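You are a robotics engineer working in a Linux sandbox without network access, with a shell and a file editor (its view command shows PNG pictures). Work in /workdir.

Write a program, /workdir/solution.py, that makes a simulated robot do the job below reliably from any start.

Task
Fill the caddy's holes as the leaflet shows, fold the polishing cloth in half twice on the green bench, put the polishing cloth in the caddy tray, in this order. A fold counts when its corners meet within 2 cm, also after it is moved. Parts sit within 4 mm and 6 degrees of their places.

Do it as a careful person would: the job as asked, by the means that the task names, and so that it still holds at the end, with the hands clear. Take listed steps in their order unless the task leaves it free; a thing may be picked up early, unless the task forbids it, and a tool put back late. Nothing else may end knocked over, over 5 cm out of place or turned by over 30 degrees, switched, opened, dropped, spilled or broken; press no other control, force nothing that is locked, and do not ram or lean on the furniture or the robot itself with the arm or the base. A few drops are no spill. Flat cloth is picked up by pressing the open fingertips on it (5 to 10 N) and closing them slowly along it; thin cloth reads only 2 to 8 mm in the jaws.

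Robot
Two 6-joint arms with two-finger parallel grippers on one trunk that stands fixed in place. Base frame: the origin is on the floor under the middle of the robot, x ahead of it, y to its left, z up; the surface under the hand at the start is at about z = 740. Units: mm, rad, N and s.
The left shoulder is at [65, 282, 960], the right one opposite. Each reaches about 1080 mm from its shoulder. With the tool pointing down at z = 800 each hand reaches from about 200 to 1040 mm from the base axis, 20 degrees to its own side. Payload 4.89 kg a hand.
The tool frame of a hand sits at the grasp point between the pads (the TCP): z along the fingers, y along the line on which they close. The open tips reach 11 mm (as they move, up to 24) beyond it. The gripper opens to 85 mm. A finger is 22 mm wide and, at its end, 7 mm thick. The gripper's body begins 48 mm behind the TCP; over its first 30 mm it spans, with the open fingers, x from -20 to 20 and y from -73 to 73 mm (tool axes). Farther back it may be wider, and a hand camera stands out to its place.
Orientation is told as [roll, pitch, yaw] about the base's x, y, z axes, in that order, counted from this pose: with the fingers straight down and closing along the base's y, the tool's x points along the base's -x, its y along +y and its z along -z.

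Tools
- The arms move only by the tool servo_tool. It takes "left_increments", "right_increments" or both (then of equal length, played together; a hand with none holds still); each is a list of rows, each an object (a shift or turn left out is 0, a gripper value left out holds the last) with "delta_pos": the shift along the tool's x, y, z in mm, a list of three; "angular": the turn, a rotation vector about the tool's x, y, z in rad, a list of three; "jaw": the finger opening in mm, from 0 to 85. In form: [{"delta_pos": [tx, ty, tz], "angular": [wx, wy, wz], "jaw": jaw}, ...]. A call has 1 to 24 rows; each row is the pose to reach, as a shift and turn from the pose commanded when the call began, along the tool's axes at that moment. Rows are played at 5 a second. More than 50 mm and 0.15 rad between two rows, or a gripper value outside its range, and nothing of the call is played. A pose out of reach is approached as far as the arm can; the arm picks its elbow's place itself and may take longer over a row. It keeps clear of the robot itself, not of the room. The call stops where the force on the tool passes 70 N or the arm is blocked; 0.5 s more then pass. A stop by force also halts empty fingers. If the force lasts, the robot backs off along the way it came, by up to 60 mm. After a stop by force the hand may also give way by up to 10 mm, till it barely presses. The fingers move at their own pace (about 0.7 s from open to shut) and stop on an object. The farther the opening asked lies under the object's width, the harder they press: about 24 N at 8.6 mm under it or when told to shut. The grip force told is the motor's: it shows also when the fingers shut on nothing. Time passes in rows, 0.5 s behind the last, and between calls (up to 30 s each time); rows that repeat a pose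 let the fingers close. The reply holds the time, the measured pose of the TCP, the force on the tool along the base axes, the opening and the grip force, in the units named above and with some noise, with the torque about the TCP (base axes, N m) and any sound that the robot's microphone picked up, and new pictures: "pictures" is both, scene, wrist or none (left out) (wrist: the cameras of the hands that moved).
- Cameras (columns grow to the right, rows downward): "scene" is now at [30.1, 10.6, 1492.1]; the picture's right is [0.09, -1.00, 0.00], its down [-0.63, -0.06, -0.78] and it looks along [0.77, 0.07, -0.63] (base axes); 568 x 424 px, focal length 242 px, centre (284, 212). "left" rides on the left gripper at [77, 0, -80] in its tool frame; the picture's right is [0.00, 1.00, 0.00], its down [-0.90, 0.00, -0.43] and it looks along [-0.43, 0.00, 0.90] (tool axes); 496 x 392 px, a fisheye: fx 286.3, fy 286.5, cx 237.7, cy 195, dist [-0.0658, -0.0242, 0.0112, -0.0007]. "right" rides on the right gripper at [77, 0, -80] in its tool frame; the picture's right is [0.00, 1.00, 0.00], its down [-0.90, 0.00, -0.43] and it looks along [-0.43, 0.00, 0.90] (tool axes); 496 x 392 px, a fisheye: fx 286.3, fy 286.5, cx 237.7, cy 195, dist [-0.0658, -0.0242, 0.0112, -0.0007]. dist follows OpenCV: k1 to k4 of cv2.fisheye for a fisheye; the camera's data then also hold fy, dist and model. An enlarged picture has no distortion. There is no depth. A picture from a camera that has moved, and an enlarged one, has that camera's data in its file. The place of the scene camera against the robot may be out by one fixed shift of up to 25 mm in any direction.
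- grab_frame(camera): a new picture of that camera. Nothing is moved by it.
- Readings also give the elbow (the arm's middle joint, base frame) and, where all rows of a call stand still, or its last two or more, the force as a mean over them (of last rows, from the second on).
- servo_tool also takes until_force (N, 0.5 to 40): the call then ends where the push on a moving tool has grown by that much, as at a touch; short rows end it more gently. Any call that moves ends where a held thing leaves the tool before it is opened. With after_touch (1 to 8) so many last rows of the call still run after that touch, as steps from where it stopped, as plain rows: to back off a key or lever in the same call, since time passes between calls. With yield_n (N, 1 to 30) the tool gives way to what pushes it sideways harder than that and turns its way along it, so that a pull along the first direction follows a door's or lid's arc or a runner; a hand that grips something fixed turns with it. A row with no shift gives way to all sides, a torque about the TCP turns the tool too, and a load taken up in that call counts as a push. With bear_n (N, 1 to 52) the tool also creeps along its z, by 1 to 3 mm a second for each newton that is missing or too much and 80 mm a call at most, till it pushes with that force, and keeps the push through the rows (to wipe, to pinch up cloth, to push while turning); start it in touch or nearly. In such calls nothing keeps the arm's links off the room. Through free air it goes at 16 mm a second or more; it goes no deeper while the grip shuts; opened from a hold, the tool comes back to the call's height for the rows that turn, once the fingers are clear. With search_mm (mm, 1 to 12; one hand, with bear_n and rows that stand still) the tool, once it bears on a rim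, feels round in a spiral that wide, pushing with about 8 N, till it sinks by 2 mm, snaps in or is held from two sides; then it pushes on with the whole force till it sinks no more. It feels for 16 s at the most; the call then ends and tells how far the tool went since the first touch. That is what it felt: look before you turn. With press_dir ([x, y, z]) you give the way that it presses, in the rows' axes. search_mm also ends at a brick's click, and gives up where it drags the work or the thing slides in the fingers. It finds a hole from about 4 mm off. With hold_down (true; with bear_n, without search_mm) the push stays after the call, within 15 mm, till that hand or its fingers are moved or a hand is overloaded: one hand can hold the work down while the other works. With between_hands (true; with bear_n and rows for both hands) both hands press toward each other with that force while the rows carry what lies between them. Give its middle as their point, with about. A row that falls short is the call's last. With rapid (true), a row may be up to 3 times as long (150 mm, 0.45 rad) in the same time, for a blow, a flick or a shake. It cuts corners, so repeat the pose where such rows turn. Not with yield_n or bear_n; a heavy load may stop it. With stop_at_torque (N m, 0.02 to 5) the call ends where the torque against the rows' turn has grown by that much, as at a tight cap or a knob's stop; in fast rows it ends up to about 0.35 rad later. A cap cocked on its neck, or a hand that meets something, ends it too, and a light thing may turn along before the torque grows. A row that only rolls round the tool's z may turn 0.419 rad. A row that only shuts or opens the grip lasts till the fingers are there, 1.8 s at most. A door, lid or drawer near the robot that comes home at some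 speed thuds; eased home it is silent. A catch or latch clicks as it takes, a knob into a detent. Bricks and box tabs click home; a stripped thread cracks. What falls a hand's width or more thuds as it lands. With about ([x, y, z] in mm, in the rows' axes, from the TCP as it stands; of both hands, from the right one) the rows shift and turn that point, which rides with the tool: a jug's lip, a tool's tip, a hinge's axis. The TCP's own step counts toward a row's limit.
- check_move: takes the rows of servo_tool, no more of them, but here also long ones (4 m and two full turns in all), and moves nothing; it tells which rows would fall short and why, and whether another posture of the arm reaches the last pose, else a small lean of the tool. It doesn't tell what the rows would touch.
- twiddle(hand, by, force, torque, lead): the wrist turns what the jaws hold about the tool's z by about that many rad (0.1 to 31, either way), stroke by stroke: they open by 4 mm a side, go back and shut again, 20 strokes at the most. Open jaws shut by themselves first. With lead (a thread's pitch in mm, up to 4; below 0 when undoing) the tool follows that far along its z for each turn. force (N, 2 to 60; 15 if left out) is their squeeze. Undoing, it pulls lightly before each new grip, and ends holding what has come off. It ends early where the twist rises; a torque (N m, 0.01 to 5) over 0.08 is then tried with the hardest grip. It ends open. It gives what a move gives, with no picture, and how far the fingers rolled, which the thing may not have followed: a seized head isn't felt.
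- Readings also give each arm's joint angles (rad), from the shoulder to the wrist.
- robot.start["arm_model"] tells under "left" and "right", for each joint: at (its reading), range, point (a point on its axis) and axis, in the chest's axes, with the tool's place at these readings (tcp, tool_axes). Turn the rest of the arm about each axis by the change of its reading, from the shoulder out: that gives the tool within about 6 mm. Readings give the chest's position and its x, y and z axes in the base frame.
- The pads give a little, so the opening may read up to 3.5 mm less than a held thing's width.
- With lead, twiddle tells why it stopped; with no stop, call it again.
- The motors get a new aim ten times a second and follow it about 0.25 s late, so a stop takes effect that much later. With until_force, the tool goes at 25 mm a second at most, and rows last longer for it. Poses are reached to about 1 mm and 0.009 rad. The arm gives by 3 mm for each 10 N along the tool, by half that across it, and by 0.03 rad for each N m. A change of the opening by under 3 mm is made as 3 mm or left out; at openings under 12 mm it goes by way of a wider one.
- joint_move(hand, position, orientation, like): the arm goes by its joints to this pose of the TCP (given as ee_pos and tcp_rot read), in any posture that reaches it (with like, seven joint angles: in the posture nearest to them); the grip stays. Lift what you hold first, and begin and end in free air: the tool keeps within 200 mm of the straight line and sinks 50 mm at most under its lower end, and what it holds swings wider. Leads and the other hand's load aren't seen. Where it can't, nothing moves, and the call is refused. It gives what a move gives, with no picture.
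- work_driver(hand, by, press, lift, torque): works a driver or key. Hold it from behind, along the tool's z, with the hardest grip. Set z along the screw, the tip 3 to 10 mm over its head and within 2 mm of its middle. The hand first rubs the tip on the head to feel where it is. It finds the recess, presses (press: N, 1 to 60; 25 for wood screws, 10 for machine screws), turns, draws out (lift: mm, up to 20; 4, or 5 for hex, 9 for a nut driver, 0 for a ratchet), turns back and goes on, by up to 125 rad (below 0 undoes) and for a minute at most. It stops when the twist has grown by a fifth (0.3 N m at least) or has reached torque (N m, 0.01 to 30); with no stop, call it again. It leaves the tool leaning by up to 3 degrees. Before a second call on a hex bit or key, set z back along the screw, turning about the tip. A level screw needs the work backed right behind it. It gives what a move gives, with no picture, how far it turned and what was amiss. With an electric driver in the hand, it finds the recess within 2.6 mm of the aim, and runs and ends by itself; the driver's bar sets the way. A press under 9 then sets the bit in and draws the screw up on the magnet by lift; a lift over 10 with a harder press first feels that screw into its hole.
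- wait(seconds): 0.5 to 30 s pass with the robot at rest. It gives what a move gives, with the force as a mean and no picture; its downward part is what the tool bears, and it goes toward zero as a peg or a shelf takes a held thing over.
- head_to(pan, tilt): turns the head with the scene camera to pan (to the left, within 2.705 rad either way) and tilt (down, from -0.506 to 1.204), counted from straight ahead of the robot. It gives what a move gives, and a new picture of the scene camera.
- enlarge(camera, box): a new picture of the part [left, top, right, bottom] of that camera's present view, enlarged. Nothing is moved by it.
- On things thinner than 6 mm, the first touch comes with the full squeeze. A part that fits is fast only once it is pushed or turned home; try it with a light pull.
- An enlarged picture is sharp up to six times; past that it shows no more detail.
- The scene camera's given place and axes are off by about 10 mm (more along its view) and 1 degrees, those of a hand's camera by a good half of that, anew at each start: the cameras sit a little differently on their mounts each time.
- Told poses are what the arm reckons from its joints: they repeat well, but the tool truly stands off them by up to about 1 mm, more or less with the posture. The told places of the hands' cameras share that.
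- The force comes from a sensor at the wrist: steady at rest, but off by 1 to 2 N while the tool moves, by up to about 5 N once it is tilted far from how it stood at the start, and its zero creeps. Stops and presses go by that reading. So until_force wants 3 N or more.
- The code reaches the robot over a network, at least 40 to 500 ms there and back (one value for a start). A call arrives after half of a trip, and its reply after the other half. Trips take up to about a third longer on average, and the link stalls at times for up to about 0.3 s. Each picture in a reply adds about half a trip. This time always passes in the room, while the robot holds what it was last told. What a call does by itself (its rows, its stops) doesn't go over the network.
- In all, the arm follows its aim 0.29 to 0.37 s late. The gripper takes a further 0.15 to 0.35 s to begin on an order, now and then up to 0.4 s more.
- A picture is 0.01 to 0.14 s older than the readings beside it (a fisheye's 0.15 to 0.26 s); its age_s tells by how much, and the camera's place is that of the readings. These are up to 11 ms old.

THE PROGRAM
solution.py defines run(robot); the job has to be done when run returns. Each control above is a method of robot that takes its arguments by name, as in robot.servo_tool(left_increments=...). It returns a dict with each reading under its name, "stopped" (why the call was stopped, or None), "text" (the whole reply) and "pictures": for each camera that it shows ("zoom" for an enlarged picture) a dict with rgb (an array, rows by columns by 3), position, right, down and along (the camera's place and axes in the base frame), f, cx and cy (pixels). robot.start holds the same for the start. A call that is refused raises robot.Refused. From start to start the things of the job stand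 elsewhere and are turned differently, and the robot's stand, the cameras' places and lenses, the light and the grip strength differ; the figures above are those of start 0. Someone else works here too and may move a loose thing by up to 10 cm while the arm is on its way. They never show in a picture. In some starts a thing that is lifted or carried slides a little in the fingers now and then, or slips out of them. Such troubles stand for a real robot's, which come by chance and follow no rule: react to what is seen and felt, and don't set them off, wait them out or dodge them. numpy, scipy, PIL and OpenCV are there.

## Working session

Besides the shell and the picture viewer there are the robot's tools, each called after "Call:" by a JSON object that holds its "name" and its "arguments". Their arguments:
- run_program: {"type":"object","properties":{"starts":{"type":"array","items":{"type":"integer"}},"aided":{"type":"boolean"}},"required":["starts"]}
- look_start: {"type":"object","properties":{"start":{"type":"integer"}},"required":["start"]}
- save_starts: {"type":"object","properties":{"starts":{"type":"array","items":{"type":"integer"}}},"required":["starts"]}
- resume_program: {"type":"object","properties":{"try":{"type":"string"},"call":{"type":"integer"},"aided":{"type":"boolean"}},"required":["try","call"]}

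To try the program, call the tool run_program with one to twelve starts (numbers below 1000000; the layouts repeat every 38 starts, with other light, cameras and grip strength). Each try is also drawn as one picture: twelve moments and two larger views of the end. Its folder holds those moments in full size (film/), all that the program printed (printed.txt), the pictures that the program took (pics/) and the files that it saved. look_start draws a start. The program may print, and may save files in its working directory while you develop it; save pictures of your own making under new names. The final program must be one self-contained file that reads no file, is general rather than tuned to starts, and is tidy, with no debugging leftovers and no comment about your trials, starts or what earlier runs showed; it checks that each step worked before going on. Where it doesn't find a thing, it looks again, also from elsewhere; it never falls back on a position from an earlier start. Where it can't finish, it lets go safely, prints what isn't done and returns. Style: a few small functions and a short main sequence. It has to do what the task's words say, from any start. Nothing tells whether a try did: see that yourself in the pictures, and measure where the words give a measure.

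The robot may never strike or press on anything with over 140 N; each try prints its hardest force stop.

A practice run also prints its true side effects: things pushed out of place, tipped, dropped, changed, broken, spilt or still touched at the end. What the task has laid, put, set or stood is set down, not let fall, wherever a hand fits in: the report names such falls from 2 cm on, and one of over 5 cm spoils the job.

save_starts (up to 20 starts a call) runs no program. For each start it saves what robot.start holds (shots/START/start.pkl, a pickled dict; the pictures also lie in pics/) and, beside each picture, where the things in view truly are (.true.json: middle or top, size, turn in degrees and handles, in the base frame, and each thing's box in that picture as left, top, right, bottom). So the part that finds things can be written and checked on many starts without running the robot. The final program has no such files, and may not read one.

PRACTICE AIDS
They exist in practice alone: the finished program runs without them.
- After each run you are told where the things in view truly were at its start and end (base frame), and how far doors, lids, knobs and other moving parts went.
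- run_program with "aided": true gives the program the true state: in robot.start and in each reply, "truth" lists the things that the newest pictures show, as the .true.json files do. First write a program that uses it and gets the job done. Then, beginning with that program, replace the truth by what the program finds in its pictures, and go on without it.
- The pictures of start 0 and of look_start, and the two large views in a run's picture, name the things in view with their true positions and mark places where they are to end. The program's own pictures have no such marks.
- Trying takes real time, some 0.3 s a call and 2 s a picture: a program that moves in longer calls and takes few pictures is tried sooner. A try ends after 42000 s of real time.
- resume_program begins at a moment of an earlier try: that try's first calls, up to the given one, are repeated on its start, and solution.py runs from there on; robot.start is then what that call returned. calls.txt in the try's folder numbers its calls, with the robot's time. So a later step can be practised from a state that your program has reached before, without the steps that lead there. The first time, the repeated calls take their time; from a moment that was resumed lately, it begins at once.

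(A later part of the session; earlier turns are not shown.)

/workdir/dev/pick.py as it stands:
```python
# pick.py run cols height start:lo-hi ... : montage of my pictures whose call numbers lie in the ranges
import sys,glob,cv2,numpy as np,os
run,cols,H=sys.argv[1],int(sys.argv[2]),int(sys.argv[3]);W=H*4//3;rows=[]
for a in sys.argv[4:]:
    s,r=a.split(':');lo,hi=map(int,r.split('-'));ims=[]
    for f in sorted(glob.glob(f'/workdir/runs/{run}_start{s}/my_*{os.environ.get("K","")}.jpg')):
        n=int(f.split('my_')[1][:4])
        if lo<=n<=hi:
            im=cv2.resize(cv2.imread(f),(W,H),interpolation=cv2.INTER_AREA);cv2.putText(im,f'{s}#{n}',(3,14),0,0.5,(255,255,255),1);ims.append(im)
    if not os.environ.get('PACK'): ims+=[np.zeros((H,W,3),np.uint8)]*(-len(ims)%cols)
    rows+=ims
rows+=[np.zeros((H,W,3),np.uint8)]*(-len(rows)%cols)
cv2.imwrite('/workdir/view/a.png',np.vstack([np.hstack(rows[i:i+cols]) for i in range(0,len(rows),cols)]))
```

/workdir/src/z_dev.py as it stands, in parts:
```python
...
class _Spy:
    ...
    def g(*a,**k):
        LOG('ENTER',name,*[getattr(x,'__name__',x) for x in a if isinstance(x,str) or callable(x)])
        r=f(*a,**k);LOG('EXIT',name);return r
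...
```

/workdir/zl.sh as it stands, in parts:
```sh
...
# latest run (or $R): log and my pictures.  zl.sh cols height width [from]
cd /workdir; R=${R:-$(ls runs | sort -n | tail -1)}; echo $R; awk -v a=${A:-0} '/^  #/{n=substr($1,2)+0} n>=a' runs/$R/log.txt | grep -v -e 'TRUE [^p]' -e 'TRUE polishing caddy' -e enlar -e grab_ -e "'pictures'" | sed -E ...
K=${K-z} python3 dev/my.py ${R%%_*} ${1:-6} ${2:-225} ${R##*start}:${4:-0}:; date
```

View /workdir/view/a.png

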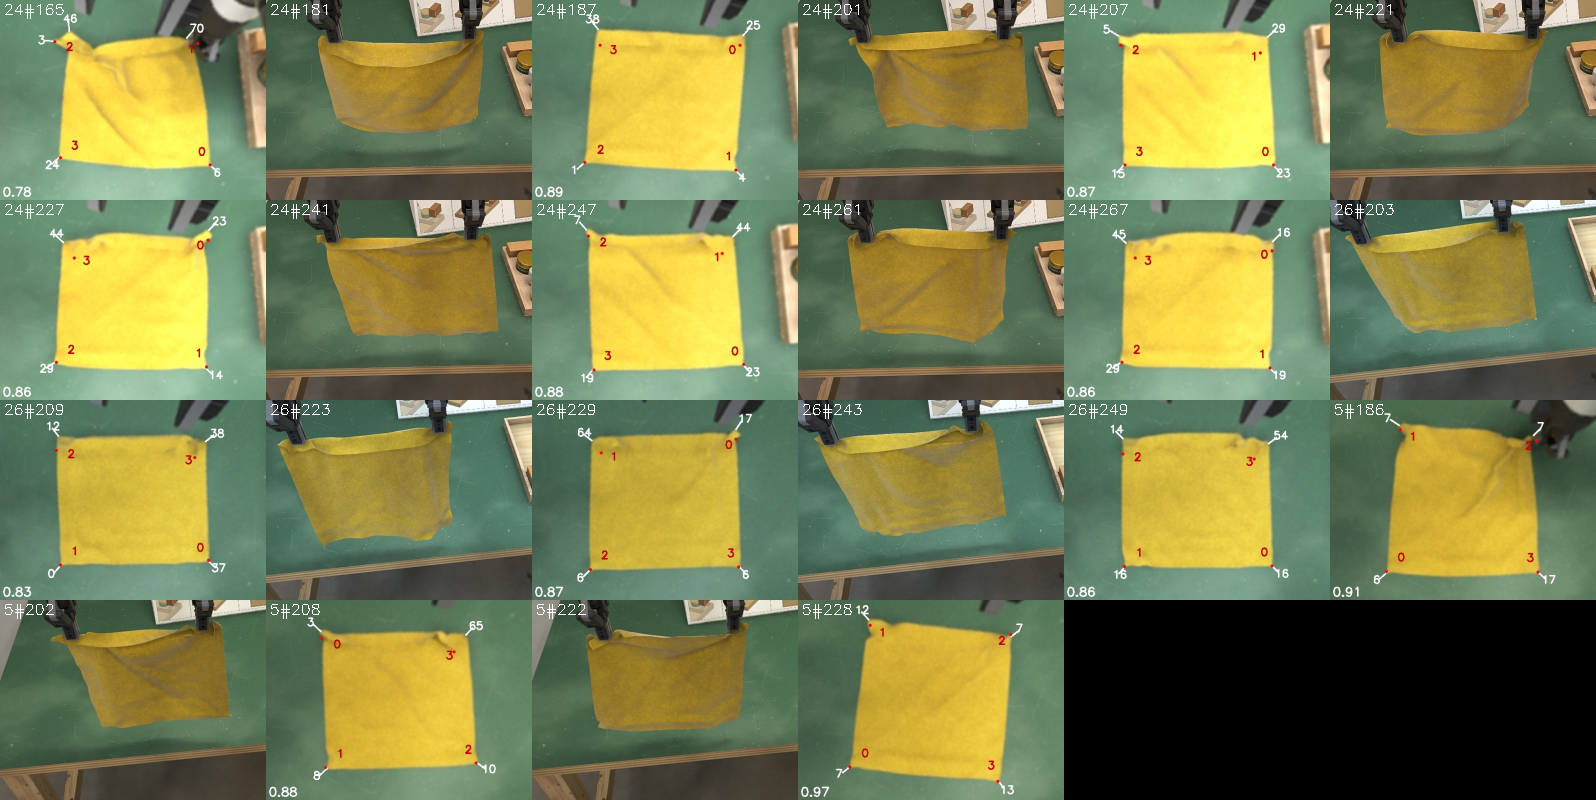

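```bash
cd /workdir && PACK=1 K='[szc]' python3 dev/pick.py 061 6 200 28:178-201 29:355-366 30:212-262 5:250-268; grep -A14 "#256 " runs/061_start5/log.txt | cut -c1-250 | grep -v "TRUE [^p]"; grep -A16 "#262 " runs/061_start5/log.txt | cut -c1-250 | grep -v "TRUE [^p]"
```

```text
  #256 servo t=621.5/1643 L9 [637.1 97.8 760.4] [ 0  0 -2] F[0.3 -1.2 4.4] w60.0 g0 {'bear_n': 5}
      TRUE polishing cloth [[643, 267, 748], [634, 269, 742], [507, 24, 695], [499, 31, 706]] 0.49 755.0
  #257 servo t=622.9/1648 L3 [635.9 98.0 838.3] [ 0  0 -2] F[-0.7 -0.8 -0.2] w59.5 g0 
      TRUE polishing cloth [[643, 267, 748], [634, 270, 742], [507, 25, 694], [499, 32, 705]] 0.49 755.0
EXIT slide_out
ENTER clamp left
  #258 servo t=624.9/1649 L6 [545.2 20.9 849.0] [ 0  0 15] F[-0.2 -0.7 -0.3] w59.5 g0 R6 [539.9 -520.4 1120.2] [0 0 0] F[-0.4 0.6 0.2] w60.0 g0 
  #259 servo t=625.9/1651 L1 [545.3 21.0 848.6] [ 0  0 15] F[-0.7 -0.6 -0.1] w59.5 g0 {'pictures': 'wrist'}
CLOSE [502.  10.] (502,13) d56 off[13. 19.]
  #260 servo t=627.1/1653 L1 [545.3 20.9 848.7] [ 0  0 15] F[-0.8 -0.2 0.0] w59.5 g0 {'pictures': 'wrist'}
FRONT 527.0 526.0
  #261 servo t=632.0/1656 L20 [509.3 82.9 839.5] [ 52   0 -90] F[0.8 -1.8 0.2] w39.6 g0 
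  #262 servo t=633.5/1659 L4 [509.6 83.0 763.3] [ 52   0 -90] F[0.9 -2.0 1.1] w39.6 g0 
      TRUE polishing cloth [[643, 267, 748], [634, 270, 742], [509, 24, 693], [503, 30, 703]] 0.49 755.0
  #263 servo t=634.7/1665 L2 [518.4 82.0 762.3] [ 52   0 -90] F[0.4 -1.5 0.3] w39.6 g0 
  #262 servo t=633.5/1659 L4 [509.6 83.0 763.3] [ 52   0 -90] F[0.9 -2.0 1.1] w39.6 g0 
      TRUE polishing cloth [[643, 267, 748], [634, 270, 742], [509, 24, 693], [503, 30, 703]] 0.49 755.0
  #263 servo t=634.7/1665 L2 [518.4 82.0 762.3] [ 52   0 -90] F[0.4 -1.5 0.3] w39.6 g0 
      TRUE polishing cloth [[641, 266, 748], [632, 269, 742], [514, 24, 693], [506, 32, 700]] 0.48 756.0
  #264 servo t=637.3/1679 L9 [519.4 18.2 762.0] [ 52   0 -90] F[0.5 -1.5 0.6] w39.6 g0 
      TRUE polishing cloth [[588, 233, 748], [579, 234, 742], [513, -41, 704], [503, -34, 714]] 0.47 758.0
  #265 servo t=639.2/1688 L2 [511.1 17.3 757.8] [ 52   0 -90] F[0.6 -1.9 0.9] w15.1 g0  stopped in row 2 (left hand): the held thing left the tool; the commanded pose is now the measured one
      TRUE polishing cloth [[574, 227, 748], [565, 227, 742], [514, -30, 702], [502, -18, 704]] 0.46 759.0
PRINT Trying again: stopped in row 2 (left hand): the held thing left the tool; the commanded pose is now the measured one
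  #266 servo t=641.0/1695 L2 [511.0 17.3 757.8] [ 52   0 -90] F[0.0 -2.0 0.9] w30.4 g0 R2 [540.0 -520.4 1120.2] [0 0 0] F[0.2 0.9 -0.1] w30.0 g0 
      TRUE polishing cloth [[574, 227, 748], [565, 227, 742], [516, -35, 694], [504, -25, 697]] 0.46 755.0
  #267 servo t=643.3/1704 L8 [483.3 17.4 879.2] [ 52   0 -90] F[0.8 -2.5 0.7] w30.4 g0 R8 [540.1 -520.5 1255.5] [0 0 0] F[0.2 0.7 0.3] w30.0 g0 
      TRUE polishing cloth [[574, 227, 748], [565, 227, 742], [520, -37, 686], [512, -35, 684]] 0.46 755.0
PRINT Not done: the cloth does not lie folded in the tray
  #268 servo t=647.7/1708 L18 [540.1 520.2 1119.9] [0 0 0] F[-0.8 -0.6 -0.8] w30.4 g0 R18 [539.5 -520.0 1120.1] [0 0 0] F[0.3 0.8 0.4] w30.0 g0 
```

View /workdir/view/a.png

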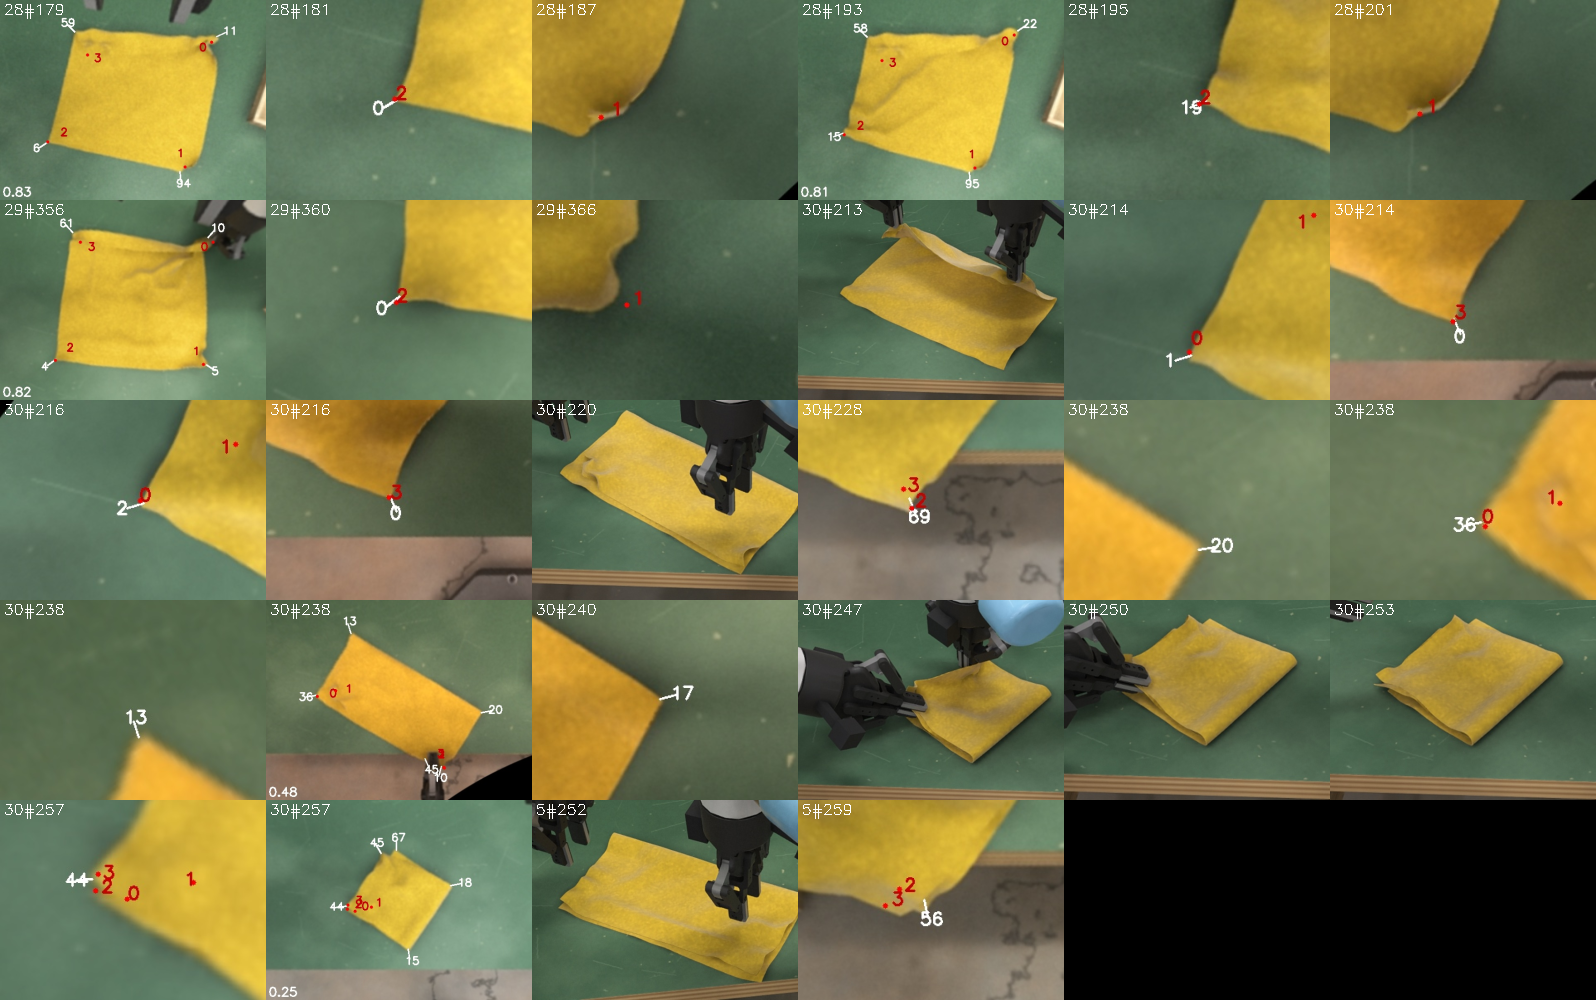

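```bash
cd /workdir && cat > lg.sh <<'EOF'
#!/bin/bash
# lg.sh run_start from to : compact log
awk -v a=$2 -v b=$3 '/^  #/{n=substr($1,2)+0} n>=a&&n<=b' /workdir/runs/$1/log.txt | grep -v -e 'TRUE [^p]' -e 'TRUE polishing caddy' -e enlar -e grab_ -e "'pictures'" -e ENTER -e EXIT | sed -E 's/      TRUE polishing cloth/   T/; s/servo t=[0-9.]+\/[0-9]+ //; s/([0-9]{2,})\.[0-9]+/\1/g; s/, /,/g; s/np.float64//g; /until|bear/!s/ F\[[^]]*\]//g; s/\[ *-?[01] +-?[01] +(-?[0-9]+)\]/a\1/g; s/ g[0-9]+//g; s/\]\] .*/]]/; s/\],\[/ | /g; s/\[\[|\]\]//g' | cut -c1-170 | uniq
EOF
chmod +x lg.sh; ./lg.sh 061_start5 243 256; ./lg.sh 061_start30 198 219;  ./lg.sh 061_start29 258 292
```

```text
  #243 L24 [675 217 964] a-120 w1.6 R24 [564 25 963] a60 w1.9 
   T 680,245,939 | 578,281,741 | 495,8,703 | 540,21,936
  #244 L14 [760 169 844] a-120 w1.6 R14 [649 -22 844] a60 w1.9 
   T 765,197,820 | 686,233,741 | 555,-26,746 | 625,-28,817
   T 765,197,819 | 686,233,741 | 555,-26,746 | 625,-28,817
   T 766,196,819 | 686,233,741 | 555,-26,746 | 625,-28,817
CLOSE [705 243] (686,231) d8 off[ 2. 87.]
CLOSE [556 -13] (557,-25) d10 off[ 3. 68.]
FREE [-10 128   2. ] [   6.3 -158    2. ]
  #247 L4 [727 174 809] a-117 w1.6 R4 [627 -23 808] a63 w1.9 
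   T 731,202,784 | 686,233,741 | 555,-26,746 | 603,-30,781
CLOSE [688 235] (686,231) d6 off[ 2. 54.]
CLOSE [555 -29] (558,-24) d14 off[ 3. 46.]
FREE [ -0.5 143   2. ] [  -0.1 -142    2. ]
  #249 L7 [692 196 770] a-117 w1.6 R7 [586 -5.7 770] a64 w1.9 
   T 696,224,745 | 688,232,743 | 551,-25,747 | 561,-15,748
  #250 L14 [678 204 765] a-116 F[0.1 -0.2 0.5] w31 R14 [572 0.5 765] a64 F[1.0 0.1 4.1] w31 {'bear_n': 5}
   T 681,240,746 | 670,243,741 | 526,-11,742 | 535,-9,743
  #251 L4 [678 204 855] a-116 w31 R4 [571 0.6 853] a64 w31 
   T 680,240,748 | 670,243,742 | 525,-11,742 | 533,-6,745
  #253 L23 [684 71 784] a1 w59 R23 [539 -520 1119] a0 w60 
  #254 L9 [686 71 760] a2 F[-0.5 -0.4 1.0] w60 {'until_force': 4} stopped in row 9 (left hand): touch
  #255 L6 [686 71 760] a2 F[-1.3 0.1 4.7] w60 {'bear_n': 5}
  #256 L9 [637 97 760] a-2 F[0.3 -1.2 4.4] w60 {'bear_n': 5}
   T 643,267,748 | 634,269,742 | 507,24,695 | 499,31,706
CLOSE [639 233] (640,234) d0 off[  0. 290.]
  #199 L6 [661 206 796] a-87 w29 
  #200 L6 [662 207 767] a-87 F[0.0 0.3 0.9] w29 {'until_force': 6}
  #201 L14 [676 208 765] a-87 F[-1.5 0.4 7.1] w2.0 {'bear_n': 7}
   T 919,260,741 | 662,230,750 | 645,-46,741 | 906,-18,768
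  #202 L2 [676 208 767] a-87 w2.0 
   T 919,260,741 | 661,227,752 | 645,-46,741 | 906,-18,768
  #203 R15 [684 -25 848] a50 w30 
CLOSE [655 -59] (645,-45) d0 off[  1. 262.]
  #205 R6 [665 -18 797] a90 w29 
  #206 R7 [665 -17 766] a90 F[0.2 -0.1 0.3] w29 {'until_force': 6}
  #207 R14 [680 -16 764] a90 F[-1.9 -0.8 7.5] w1.7 {'bear_n': 7}
   T 919,260,741 | 660,227,752 | 680,-40,750 | 905,-18,768
  #208 R2 [679 -17 766] a90 w1.7 
   T 919,260,741 | 660,227,752 | 679,-40,751 | 905,-18,768
  #209 L12 [600 224 1090] a-90 w2.0 R12 [602 8.0 1091] a90 w1.7 
   T 604,253,803 | 577,236,1054 | 602,-15,1076 | 614,-29,820
   T 596,254,803 | 578,236,1055 | 602,-15,1076 | 607,-29,820
  #211 L24 [724 262 963] a-120 w2.0 R24 [614 72 963] a60 w1.7 
   T 614,342,745 | 710,285,927 | 603,53,949 | 573,67,693
  #212 L14 [808 212 844] a-120 w2.0 R14 [698 24 843] a60 w1.7 
   T 730,293,746 | 796,233,802 | 687,4,828 | 596,37,741
   T 730,293,746 | 796,233,802 | 688,4,829 | 596,37,741
CLOSE [755 289] (728,292) d1 off[ 2. 90.]
CLOSE [606  32] (597,37) d0 off[ 1. 96.]
FREE [-24 137   2. ] [ -10 -149    2. ]
  #215 L4 [768 234 808] a-117 w2.0 R4 [668 39 809] a63 w1.7 
   T 730,293,746 | 757,247,761 | 658,19,794 | 596,37,741
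   T 730,293,746 | 757,247,760 | 658,19,794 | 596,37,741
CLOSE [730 296] (729,292) d2 off[ 2. 53.]
CLOSE [595  32] (597,37) d0 off[ 1. 64.]
FREE [  0.6 143.    2. ] [  -0.5 -144.     2. ]
  #217 L6 [734 257 770] a-117 w2.0 R6 [627 53 770] a63 w1.7 
   T 730,294,741 | 749,257,741 | 617,33,755 | 594,38,742
  #218 L14 [721 265 765] a-118 F[0.4 -0.4 3.9] w31 R14 [613 61 765] a63 F[1.4 -0.9 5.6] w32 {'bear_n': 5}
   T 728,295,741 | 748,257,741 | 590,43,742 | 576,51,741
  #219 L4 [721 264 853] a-118 w31 R4 [612 60 852] a63 w32 
   T 730,296,744 | 743,260,741 | 587,46,742 | 576,51,741
  #258 L24 [582 157 869] [ -8 -31 -19] w2.4 R24 [671 108 875] a151 w2.1 
   T 638,265,741 | 637,253,743 | 582,160,881 | 592,154,882
  #259 L18 [629 258 772] [-52   0  32] w2.7 R18 [726 200 780] a149 w2.1 
   T 639,266,741 | 634,255,746 | 633,271,778 | 642,271,777
  #261 R2 [727 199 779] a149 w30 
   T 639,266,741 | 632,256,744 | 632,271,779 | 641,272,777
  #262 R8 [724 198 915] [ -5   2 149] w30 
   T 639,266,741 | 632,256,744 | 632,271,779 | 641,272,777
  #264 L2 [629 259 773] [-51   0  32] w14 
   T 639,266,741 | 632,256,744 | 633,271,778 | 642,267,782
  #265 L8 [614 282 894] [-51   0  32] w14 
   T 639,266,741 | 632,256,743 | 631,284,743 | 633,279,755
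  #267 L20 [719 218 1200] a0 w85 R20 [718 -218 1201] a0 w84 
  #269 L8 [721 164 1168] [  0  12 -10] w85 R8 [540 -519 1119] a0 w84 
SHEET 0.27 (633,281) d8 (690,79) d24 (566,148) d30 (759,189) d51
OBLONG 0.53 0.53 0.27 0.93
CLOSE [636 269] (633,281) d8 off[2. 4.]
  #271 L14 [662 179 784] a-33 w60 R14 [539 -520 1119] a0 w60 
  #272 L9 [663 179 761] a-33 F[1.0 0.1 1.9] w60 {'until_force': 4} stopped in row 9 (left hand): touch
   T 639,266,741 | 631,256,743 | 631,284,743 | 633,278,755
  #273 L6 [663 179 761] a-33 F[0.6 -0.7 5.4] w60 {'bear_n': 5}
   T 639,266,741 | 631,256,743 | 631,284,743 | 633,279,755
  #274 L24 [620 21 761] a23 F[2.0 1.4 4.6] w60 {'bear_n': 5}
   T 536,52,741 | 540,40,743 | 516,56,743 | 522,54,755
  #275 L4 [612 -5.1 761] a32 F[1.5 2.7 5.5] w60 {'bear_n': 5}
   T 525,11,740 | 531,0,743 | 505,12,743 | 511,11,755
  #276 L3 [612 -5.3 839] a33 w60 
   T 524,11,740 | 531,0,743 | 505,12,743 | 510,11,755
  #277 L16 [540 519 1120] a0 w60 R16 [551 3.0 848] a-8 w60 
CLOSE [507.  10.] (510,13) d1 off[2. 6.]
FRONT 529 531
  #280 R19 [510 -53 840] [-52   0  90] w39 
  #281 R4 [511 -53 762] [-52   0  90] w39 
  #282 R2 [521 -53 762] [-51   0  90] w39 
  #283 R9 [520 10 762] [-52   0  90] w39 
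   T 524,11,740 | 531,0,742 | 507,19,750 | 511,11,757
  #284 R2 [512 10 757] [-51   0  90] w14 
   T 524,12,741 | 531,0,741 | 508,18,754 | 512,9,760
  #285 R1 [507 11 759] [-52   0  90] w2.1 
   T 524,11,740 | 529,0,741 | 509,16,758 | 511,10,758
  #286 R2 [507 11 759] [-52   0  90] w2.1 
TRAY ((3.8),315,0,0.4,(12))
  #287 R24 [807 -344 1104] [-32  -2  91] w2.1 
   T 744,-385,832 | 764,-329,836 | 809,-339,1103 | 810,-345,1102
  #288 R2 [841 -401 1105] [-29  -3  91] w2.1 
   T 793,-462,830 | 811,-406,832 | 842,-396,1104 | 843,-402,1103
   T 761,-473,840 | 776,-394,841 | 842,-396,1104 | 843,-402,1103
  #290 R22 [671 -383 782] [-29  -3  91] w2.1 
   T 758,-437,747 | 800,-379,747 | 673,-378,781 | 674,-384,780
  #291 R2 [671 -383 782] [-29  -3  91] w18 
   T 758,-437,747 | 800,-379,747 | 666,-383,776 | 674,-389,775
  #292 R8 [654 -384 913] [-29  -3  91] w18 
   T 758,-437,747 | 800,-379,747 | 654,-386,753 | 662,-390,756
```

```bash
cd /workdir && ./lg.sh 061_start29 230 252;  ./lg.sh 061_start22 275 312 | grep -v CLOSE; PACK=1 K='[szc]' python3 dev/pick.py 061 6 200 29:232-245 29:259-280 22:277-290 22:303-342
```

```text
   T 713,241,742 | 757,202,768 | 641,-33,795 | 580,-13,741
CLOSE [717 244] (715,240) d0 off[ 3. 56.]
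CLOSE [579 -18] (582,-14) d2 off[ 2. 62.]
FREE [  0.  143   2. ] [  -0.  -142    2. ]
  #231 L6 [722 204 770] a-118 w2.1 R6 [613 2.1 769] a62 w2.4 
   T 712,247,741 | 718,231,744 | 602,-18,755 | 580,-13,741
  #232 L14 [709 211 764] a-118 F[2.4 0.0 5.4] w32 R14 [599 9.3 764] a62 F[0.3 -0.4 1.5] w32 {'bear_n': 5}
   T 697,255,741 | 698,242,744 | 570,-6,748 | 567,-6,742
  #233 L4 [709 211 853] a-118 w32 R4 [599 9.0 854] a62 w32 
   T 697,254,741 | 697,242,743 | 570,-9,748 | 567,-7,741
  #235 L23 [712 80 785] a1 w60 R23 [540 -519 1119] a0 w60 
  #236 L9 [712 79 760] a1 F[0.8 0.6 3.4] w60 {'until_force': 4}
   T 697,254,741 | 697,242,743 | 569,-9,748 | 567,-7,741
  #237 L6 [712 79 760] a1 F[1.9 0.3 4.8] w60 {'bear_n': 5}
  #238 L11 [641 97 760] a-1 F[2.8 0.4 4.6] w60 {'bear_n': 5}
   T 639,273,741 | 638,261,743 | 498,12,734 | 503,15,719
  #239 L3 [640 97 837] a-1 w60 
   T 639,273,741 | 637,261,743 | 497,12,734 | 503,15,719
  #240 L6 [550 21 849] a15 w60 R6 [540 -520 1120] a0 w60 
CLOSE [507.  10.] (501,12) d5 off[4. 4.]
FRONT 529 531
  #243 L20 [510 86 839] [ 52   0 -90] w40 
  #244 L4 [511 87 762] [ 52   0 -90] w40 
  #245 L2 [521 86 762] [ 52   0 -90] w40 
  #246 L9 [521 22 762] [ 52   0 -90] w40 
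   T 637,273,741 | 636,260,743 | 500,13,757 | 504,8,751
  #247 L2 [512 21 759] [ 51   0 -90] w13 
   T 637,273,741 | 636,260,743 | 501,14,763 | 506,8,757
  #248 L1 [507 22 757] [ 51   0 -90] w9.6 
   T 635,272,741 | 634,259,743 | 497,17,764 | 502,8,757
  #249 L2 [507 22 757] [ 51   0 -90] w9.6 
  #250 R14 [621 86 1173] a32 w60 
SHEET 0.48 (515,7) d8 (511,37) d12 (761,207) d11 (614,-55) d16 (636,270) d18
OBLONG 0.5 1.03 0.48 0.93
CLOSE [635 -64] (614,-55) d16 off[129. 138.]
CLOSE [656.  266] (636,270) d18 off[ 2. 11.]
CLOSE [784 192] (761,207) d11 off[137. 142.]
  #252 R11 [604 -11 849] a104 w60 
FREE [ -3.6 142   2. ] [   0.1 -142    2. ]
  #276 L7 [713 210 770] a-120 w2.0 R7 [602 12 771] a60 w1.6 
   T 589,-9,757 | 568,-4,752 | 702,249,743 | 708,238,745
  #277 L14 [701 219 764] a-120 F[1.9 -1.2 3.8] w32 R14 [588 19 764] a60 F[0.4 -0.3 4.2] w31 {'bear_n': 5}
   T 565,3,748 | 555,6,747 | 682,260,742 | 684,254,742
  #278 L4 [700 219 851] a-120 w32 R4 [587 18 852] a60 w32 
   T 558,6,746 | 554,4,745 | 682,260,742 | 684,254,743
  #280 L24 [701 87 783] a0 w60 R24 [540 -520 1119] a0 w60 
  #281 L9 [701 87 760] a1 F[1.6 0.3 2.1] w60 {'until_force': 4}
   T 558,6,746 | 554,4,746 | 682,260,742 | 684,254,743
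  #282 L6 [701 87 759] a1 F[1.0 0.1 5.3] w60 {'bear_n': 5}
  #283 L9 [640 97 759] a0 F[2.0 -0.3 5.3] w60 {'bear_n': 5}
   T 500,14,737 | 499,13,730 | 630,272,742 | 632,265,743
  #284 L3 [639 98 837] a0 w60 
   T 499,14,736 | 498,13,729 | 630,272,742 | 631,265,743
  #285 L6 [550 21 849] a15 w60 R6 [539 -520 1119] a0 w60 
FRONT 528 531
  #288 L20 [510 86 839] [ 52   0 -90] w40 
  #289 L4 [510 86 761] [ 52   0 -90] w40 
  #290 L2 [520 86 763] [ 51   0 -90] w40 
  #291 L9 [519 21 762] [ 52   0 -90] w40 
   T 501,12,756 | 504,8,758 | 629,271,742 | 630,265,743
  #292 L2 [511 21 758] [ 52   0 -90] w14 
   T 502,14,761 | 504,8,759 | 629,271,742 | 630,265,743
  #293 L1 [506 22 758] [ 52   0 -90] w2.0 
   T 501,17,764 | 502,10,762 | 628,270,742 | 630,264,743
  #294 L2 [506 22 758] [ 52   0 -90] w2.0 
  #295 R14 [625 87 1172] a32 w60 
   T 500,16,764 | 502,10,762 | 628,270,742 | 630,264,743
   T 501,16,764 | 502,10,762 | 628,270,742 | 630,264,743
SHEET 0.48 (512,7) d8 (511,38) d20 (611,-52) d21 (757,210) d23 (629,269) d37
OBLONG 0.51 1.03 0.48 0.92
  #297 R11 [600 -9.9 849] a103 w60 
   T 501,17,764 | 502,10,762 | 628,270,742 | 630,264,743
   T 500,16,764 | 502,10,762 | 628,270,742 | 630,264,743
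  #299 R7 [587 -31 797] a153 w30 
  #300 R7 [587 -32 767] a153 F[-1.2 0.4 1.0] w30 {'until_force': 6}
  #301 R14 [594 -18 765] a153 F[-2.3 -1.0 6.7] w1.6 {'bear_n': 7}
   T 501,16,764 | 502,10,762 | 630,265,742 | 631,259,743
  #302 R2 [593 -18 767] a153 w1.6 
  #303 L24 [579 157 867] [ -9 -31 -19] w2.0 R24 [667 110 875] a151 w1.6 
   T 581,159,876 | 588,155,880 | 635,270,742 | 636,263,743
  #304 L18 [627 256 773] [-52   0  32] w2.4 R18 [717 206 779] a150 w1.6 
   T 628,264,778 | 638,269,778 | 636,270,743 | 640,266,744
  #306 R2 [714 209 779] a150 w29 
   T 625,265,776 | 635,271,776 | 636,270,743 | 640,267,744
  #307 R8 [718 202 916] [ -5   2 149] w29 
   T 626,266,776 | 636,271,776 | 636,270,743 | 638,268,744
   T 625,266,776 | 636,271,776 | 636,270,743 | 638,268,744
  #309 L2 [624 258 771] [-52   0  32] w15 
   T 626,268,774 | 633,274,772 | 636,270,743 | 638,269,744
  #310 L8 [609 281 893] [-52   0  32] w15 
   T 625,277,752 | 628,279,752 | 635,270,741 | 638,269,742
  #312 L20 [720 220 1200] a0 w84 R20 [720 -220 1199] a0 w85 
```

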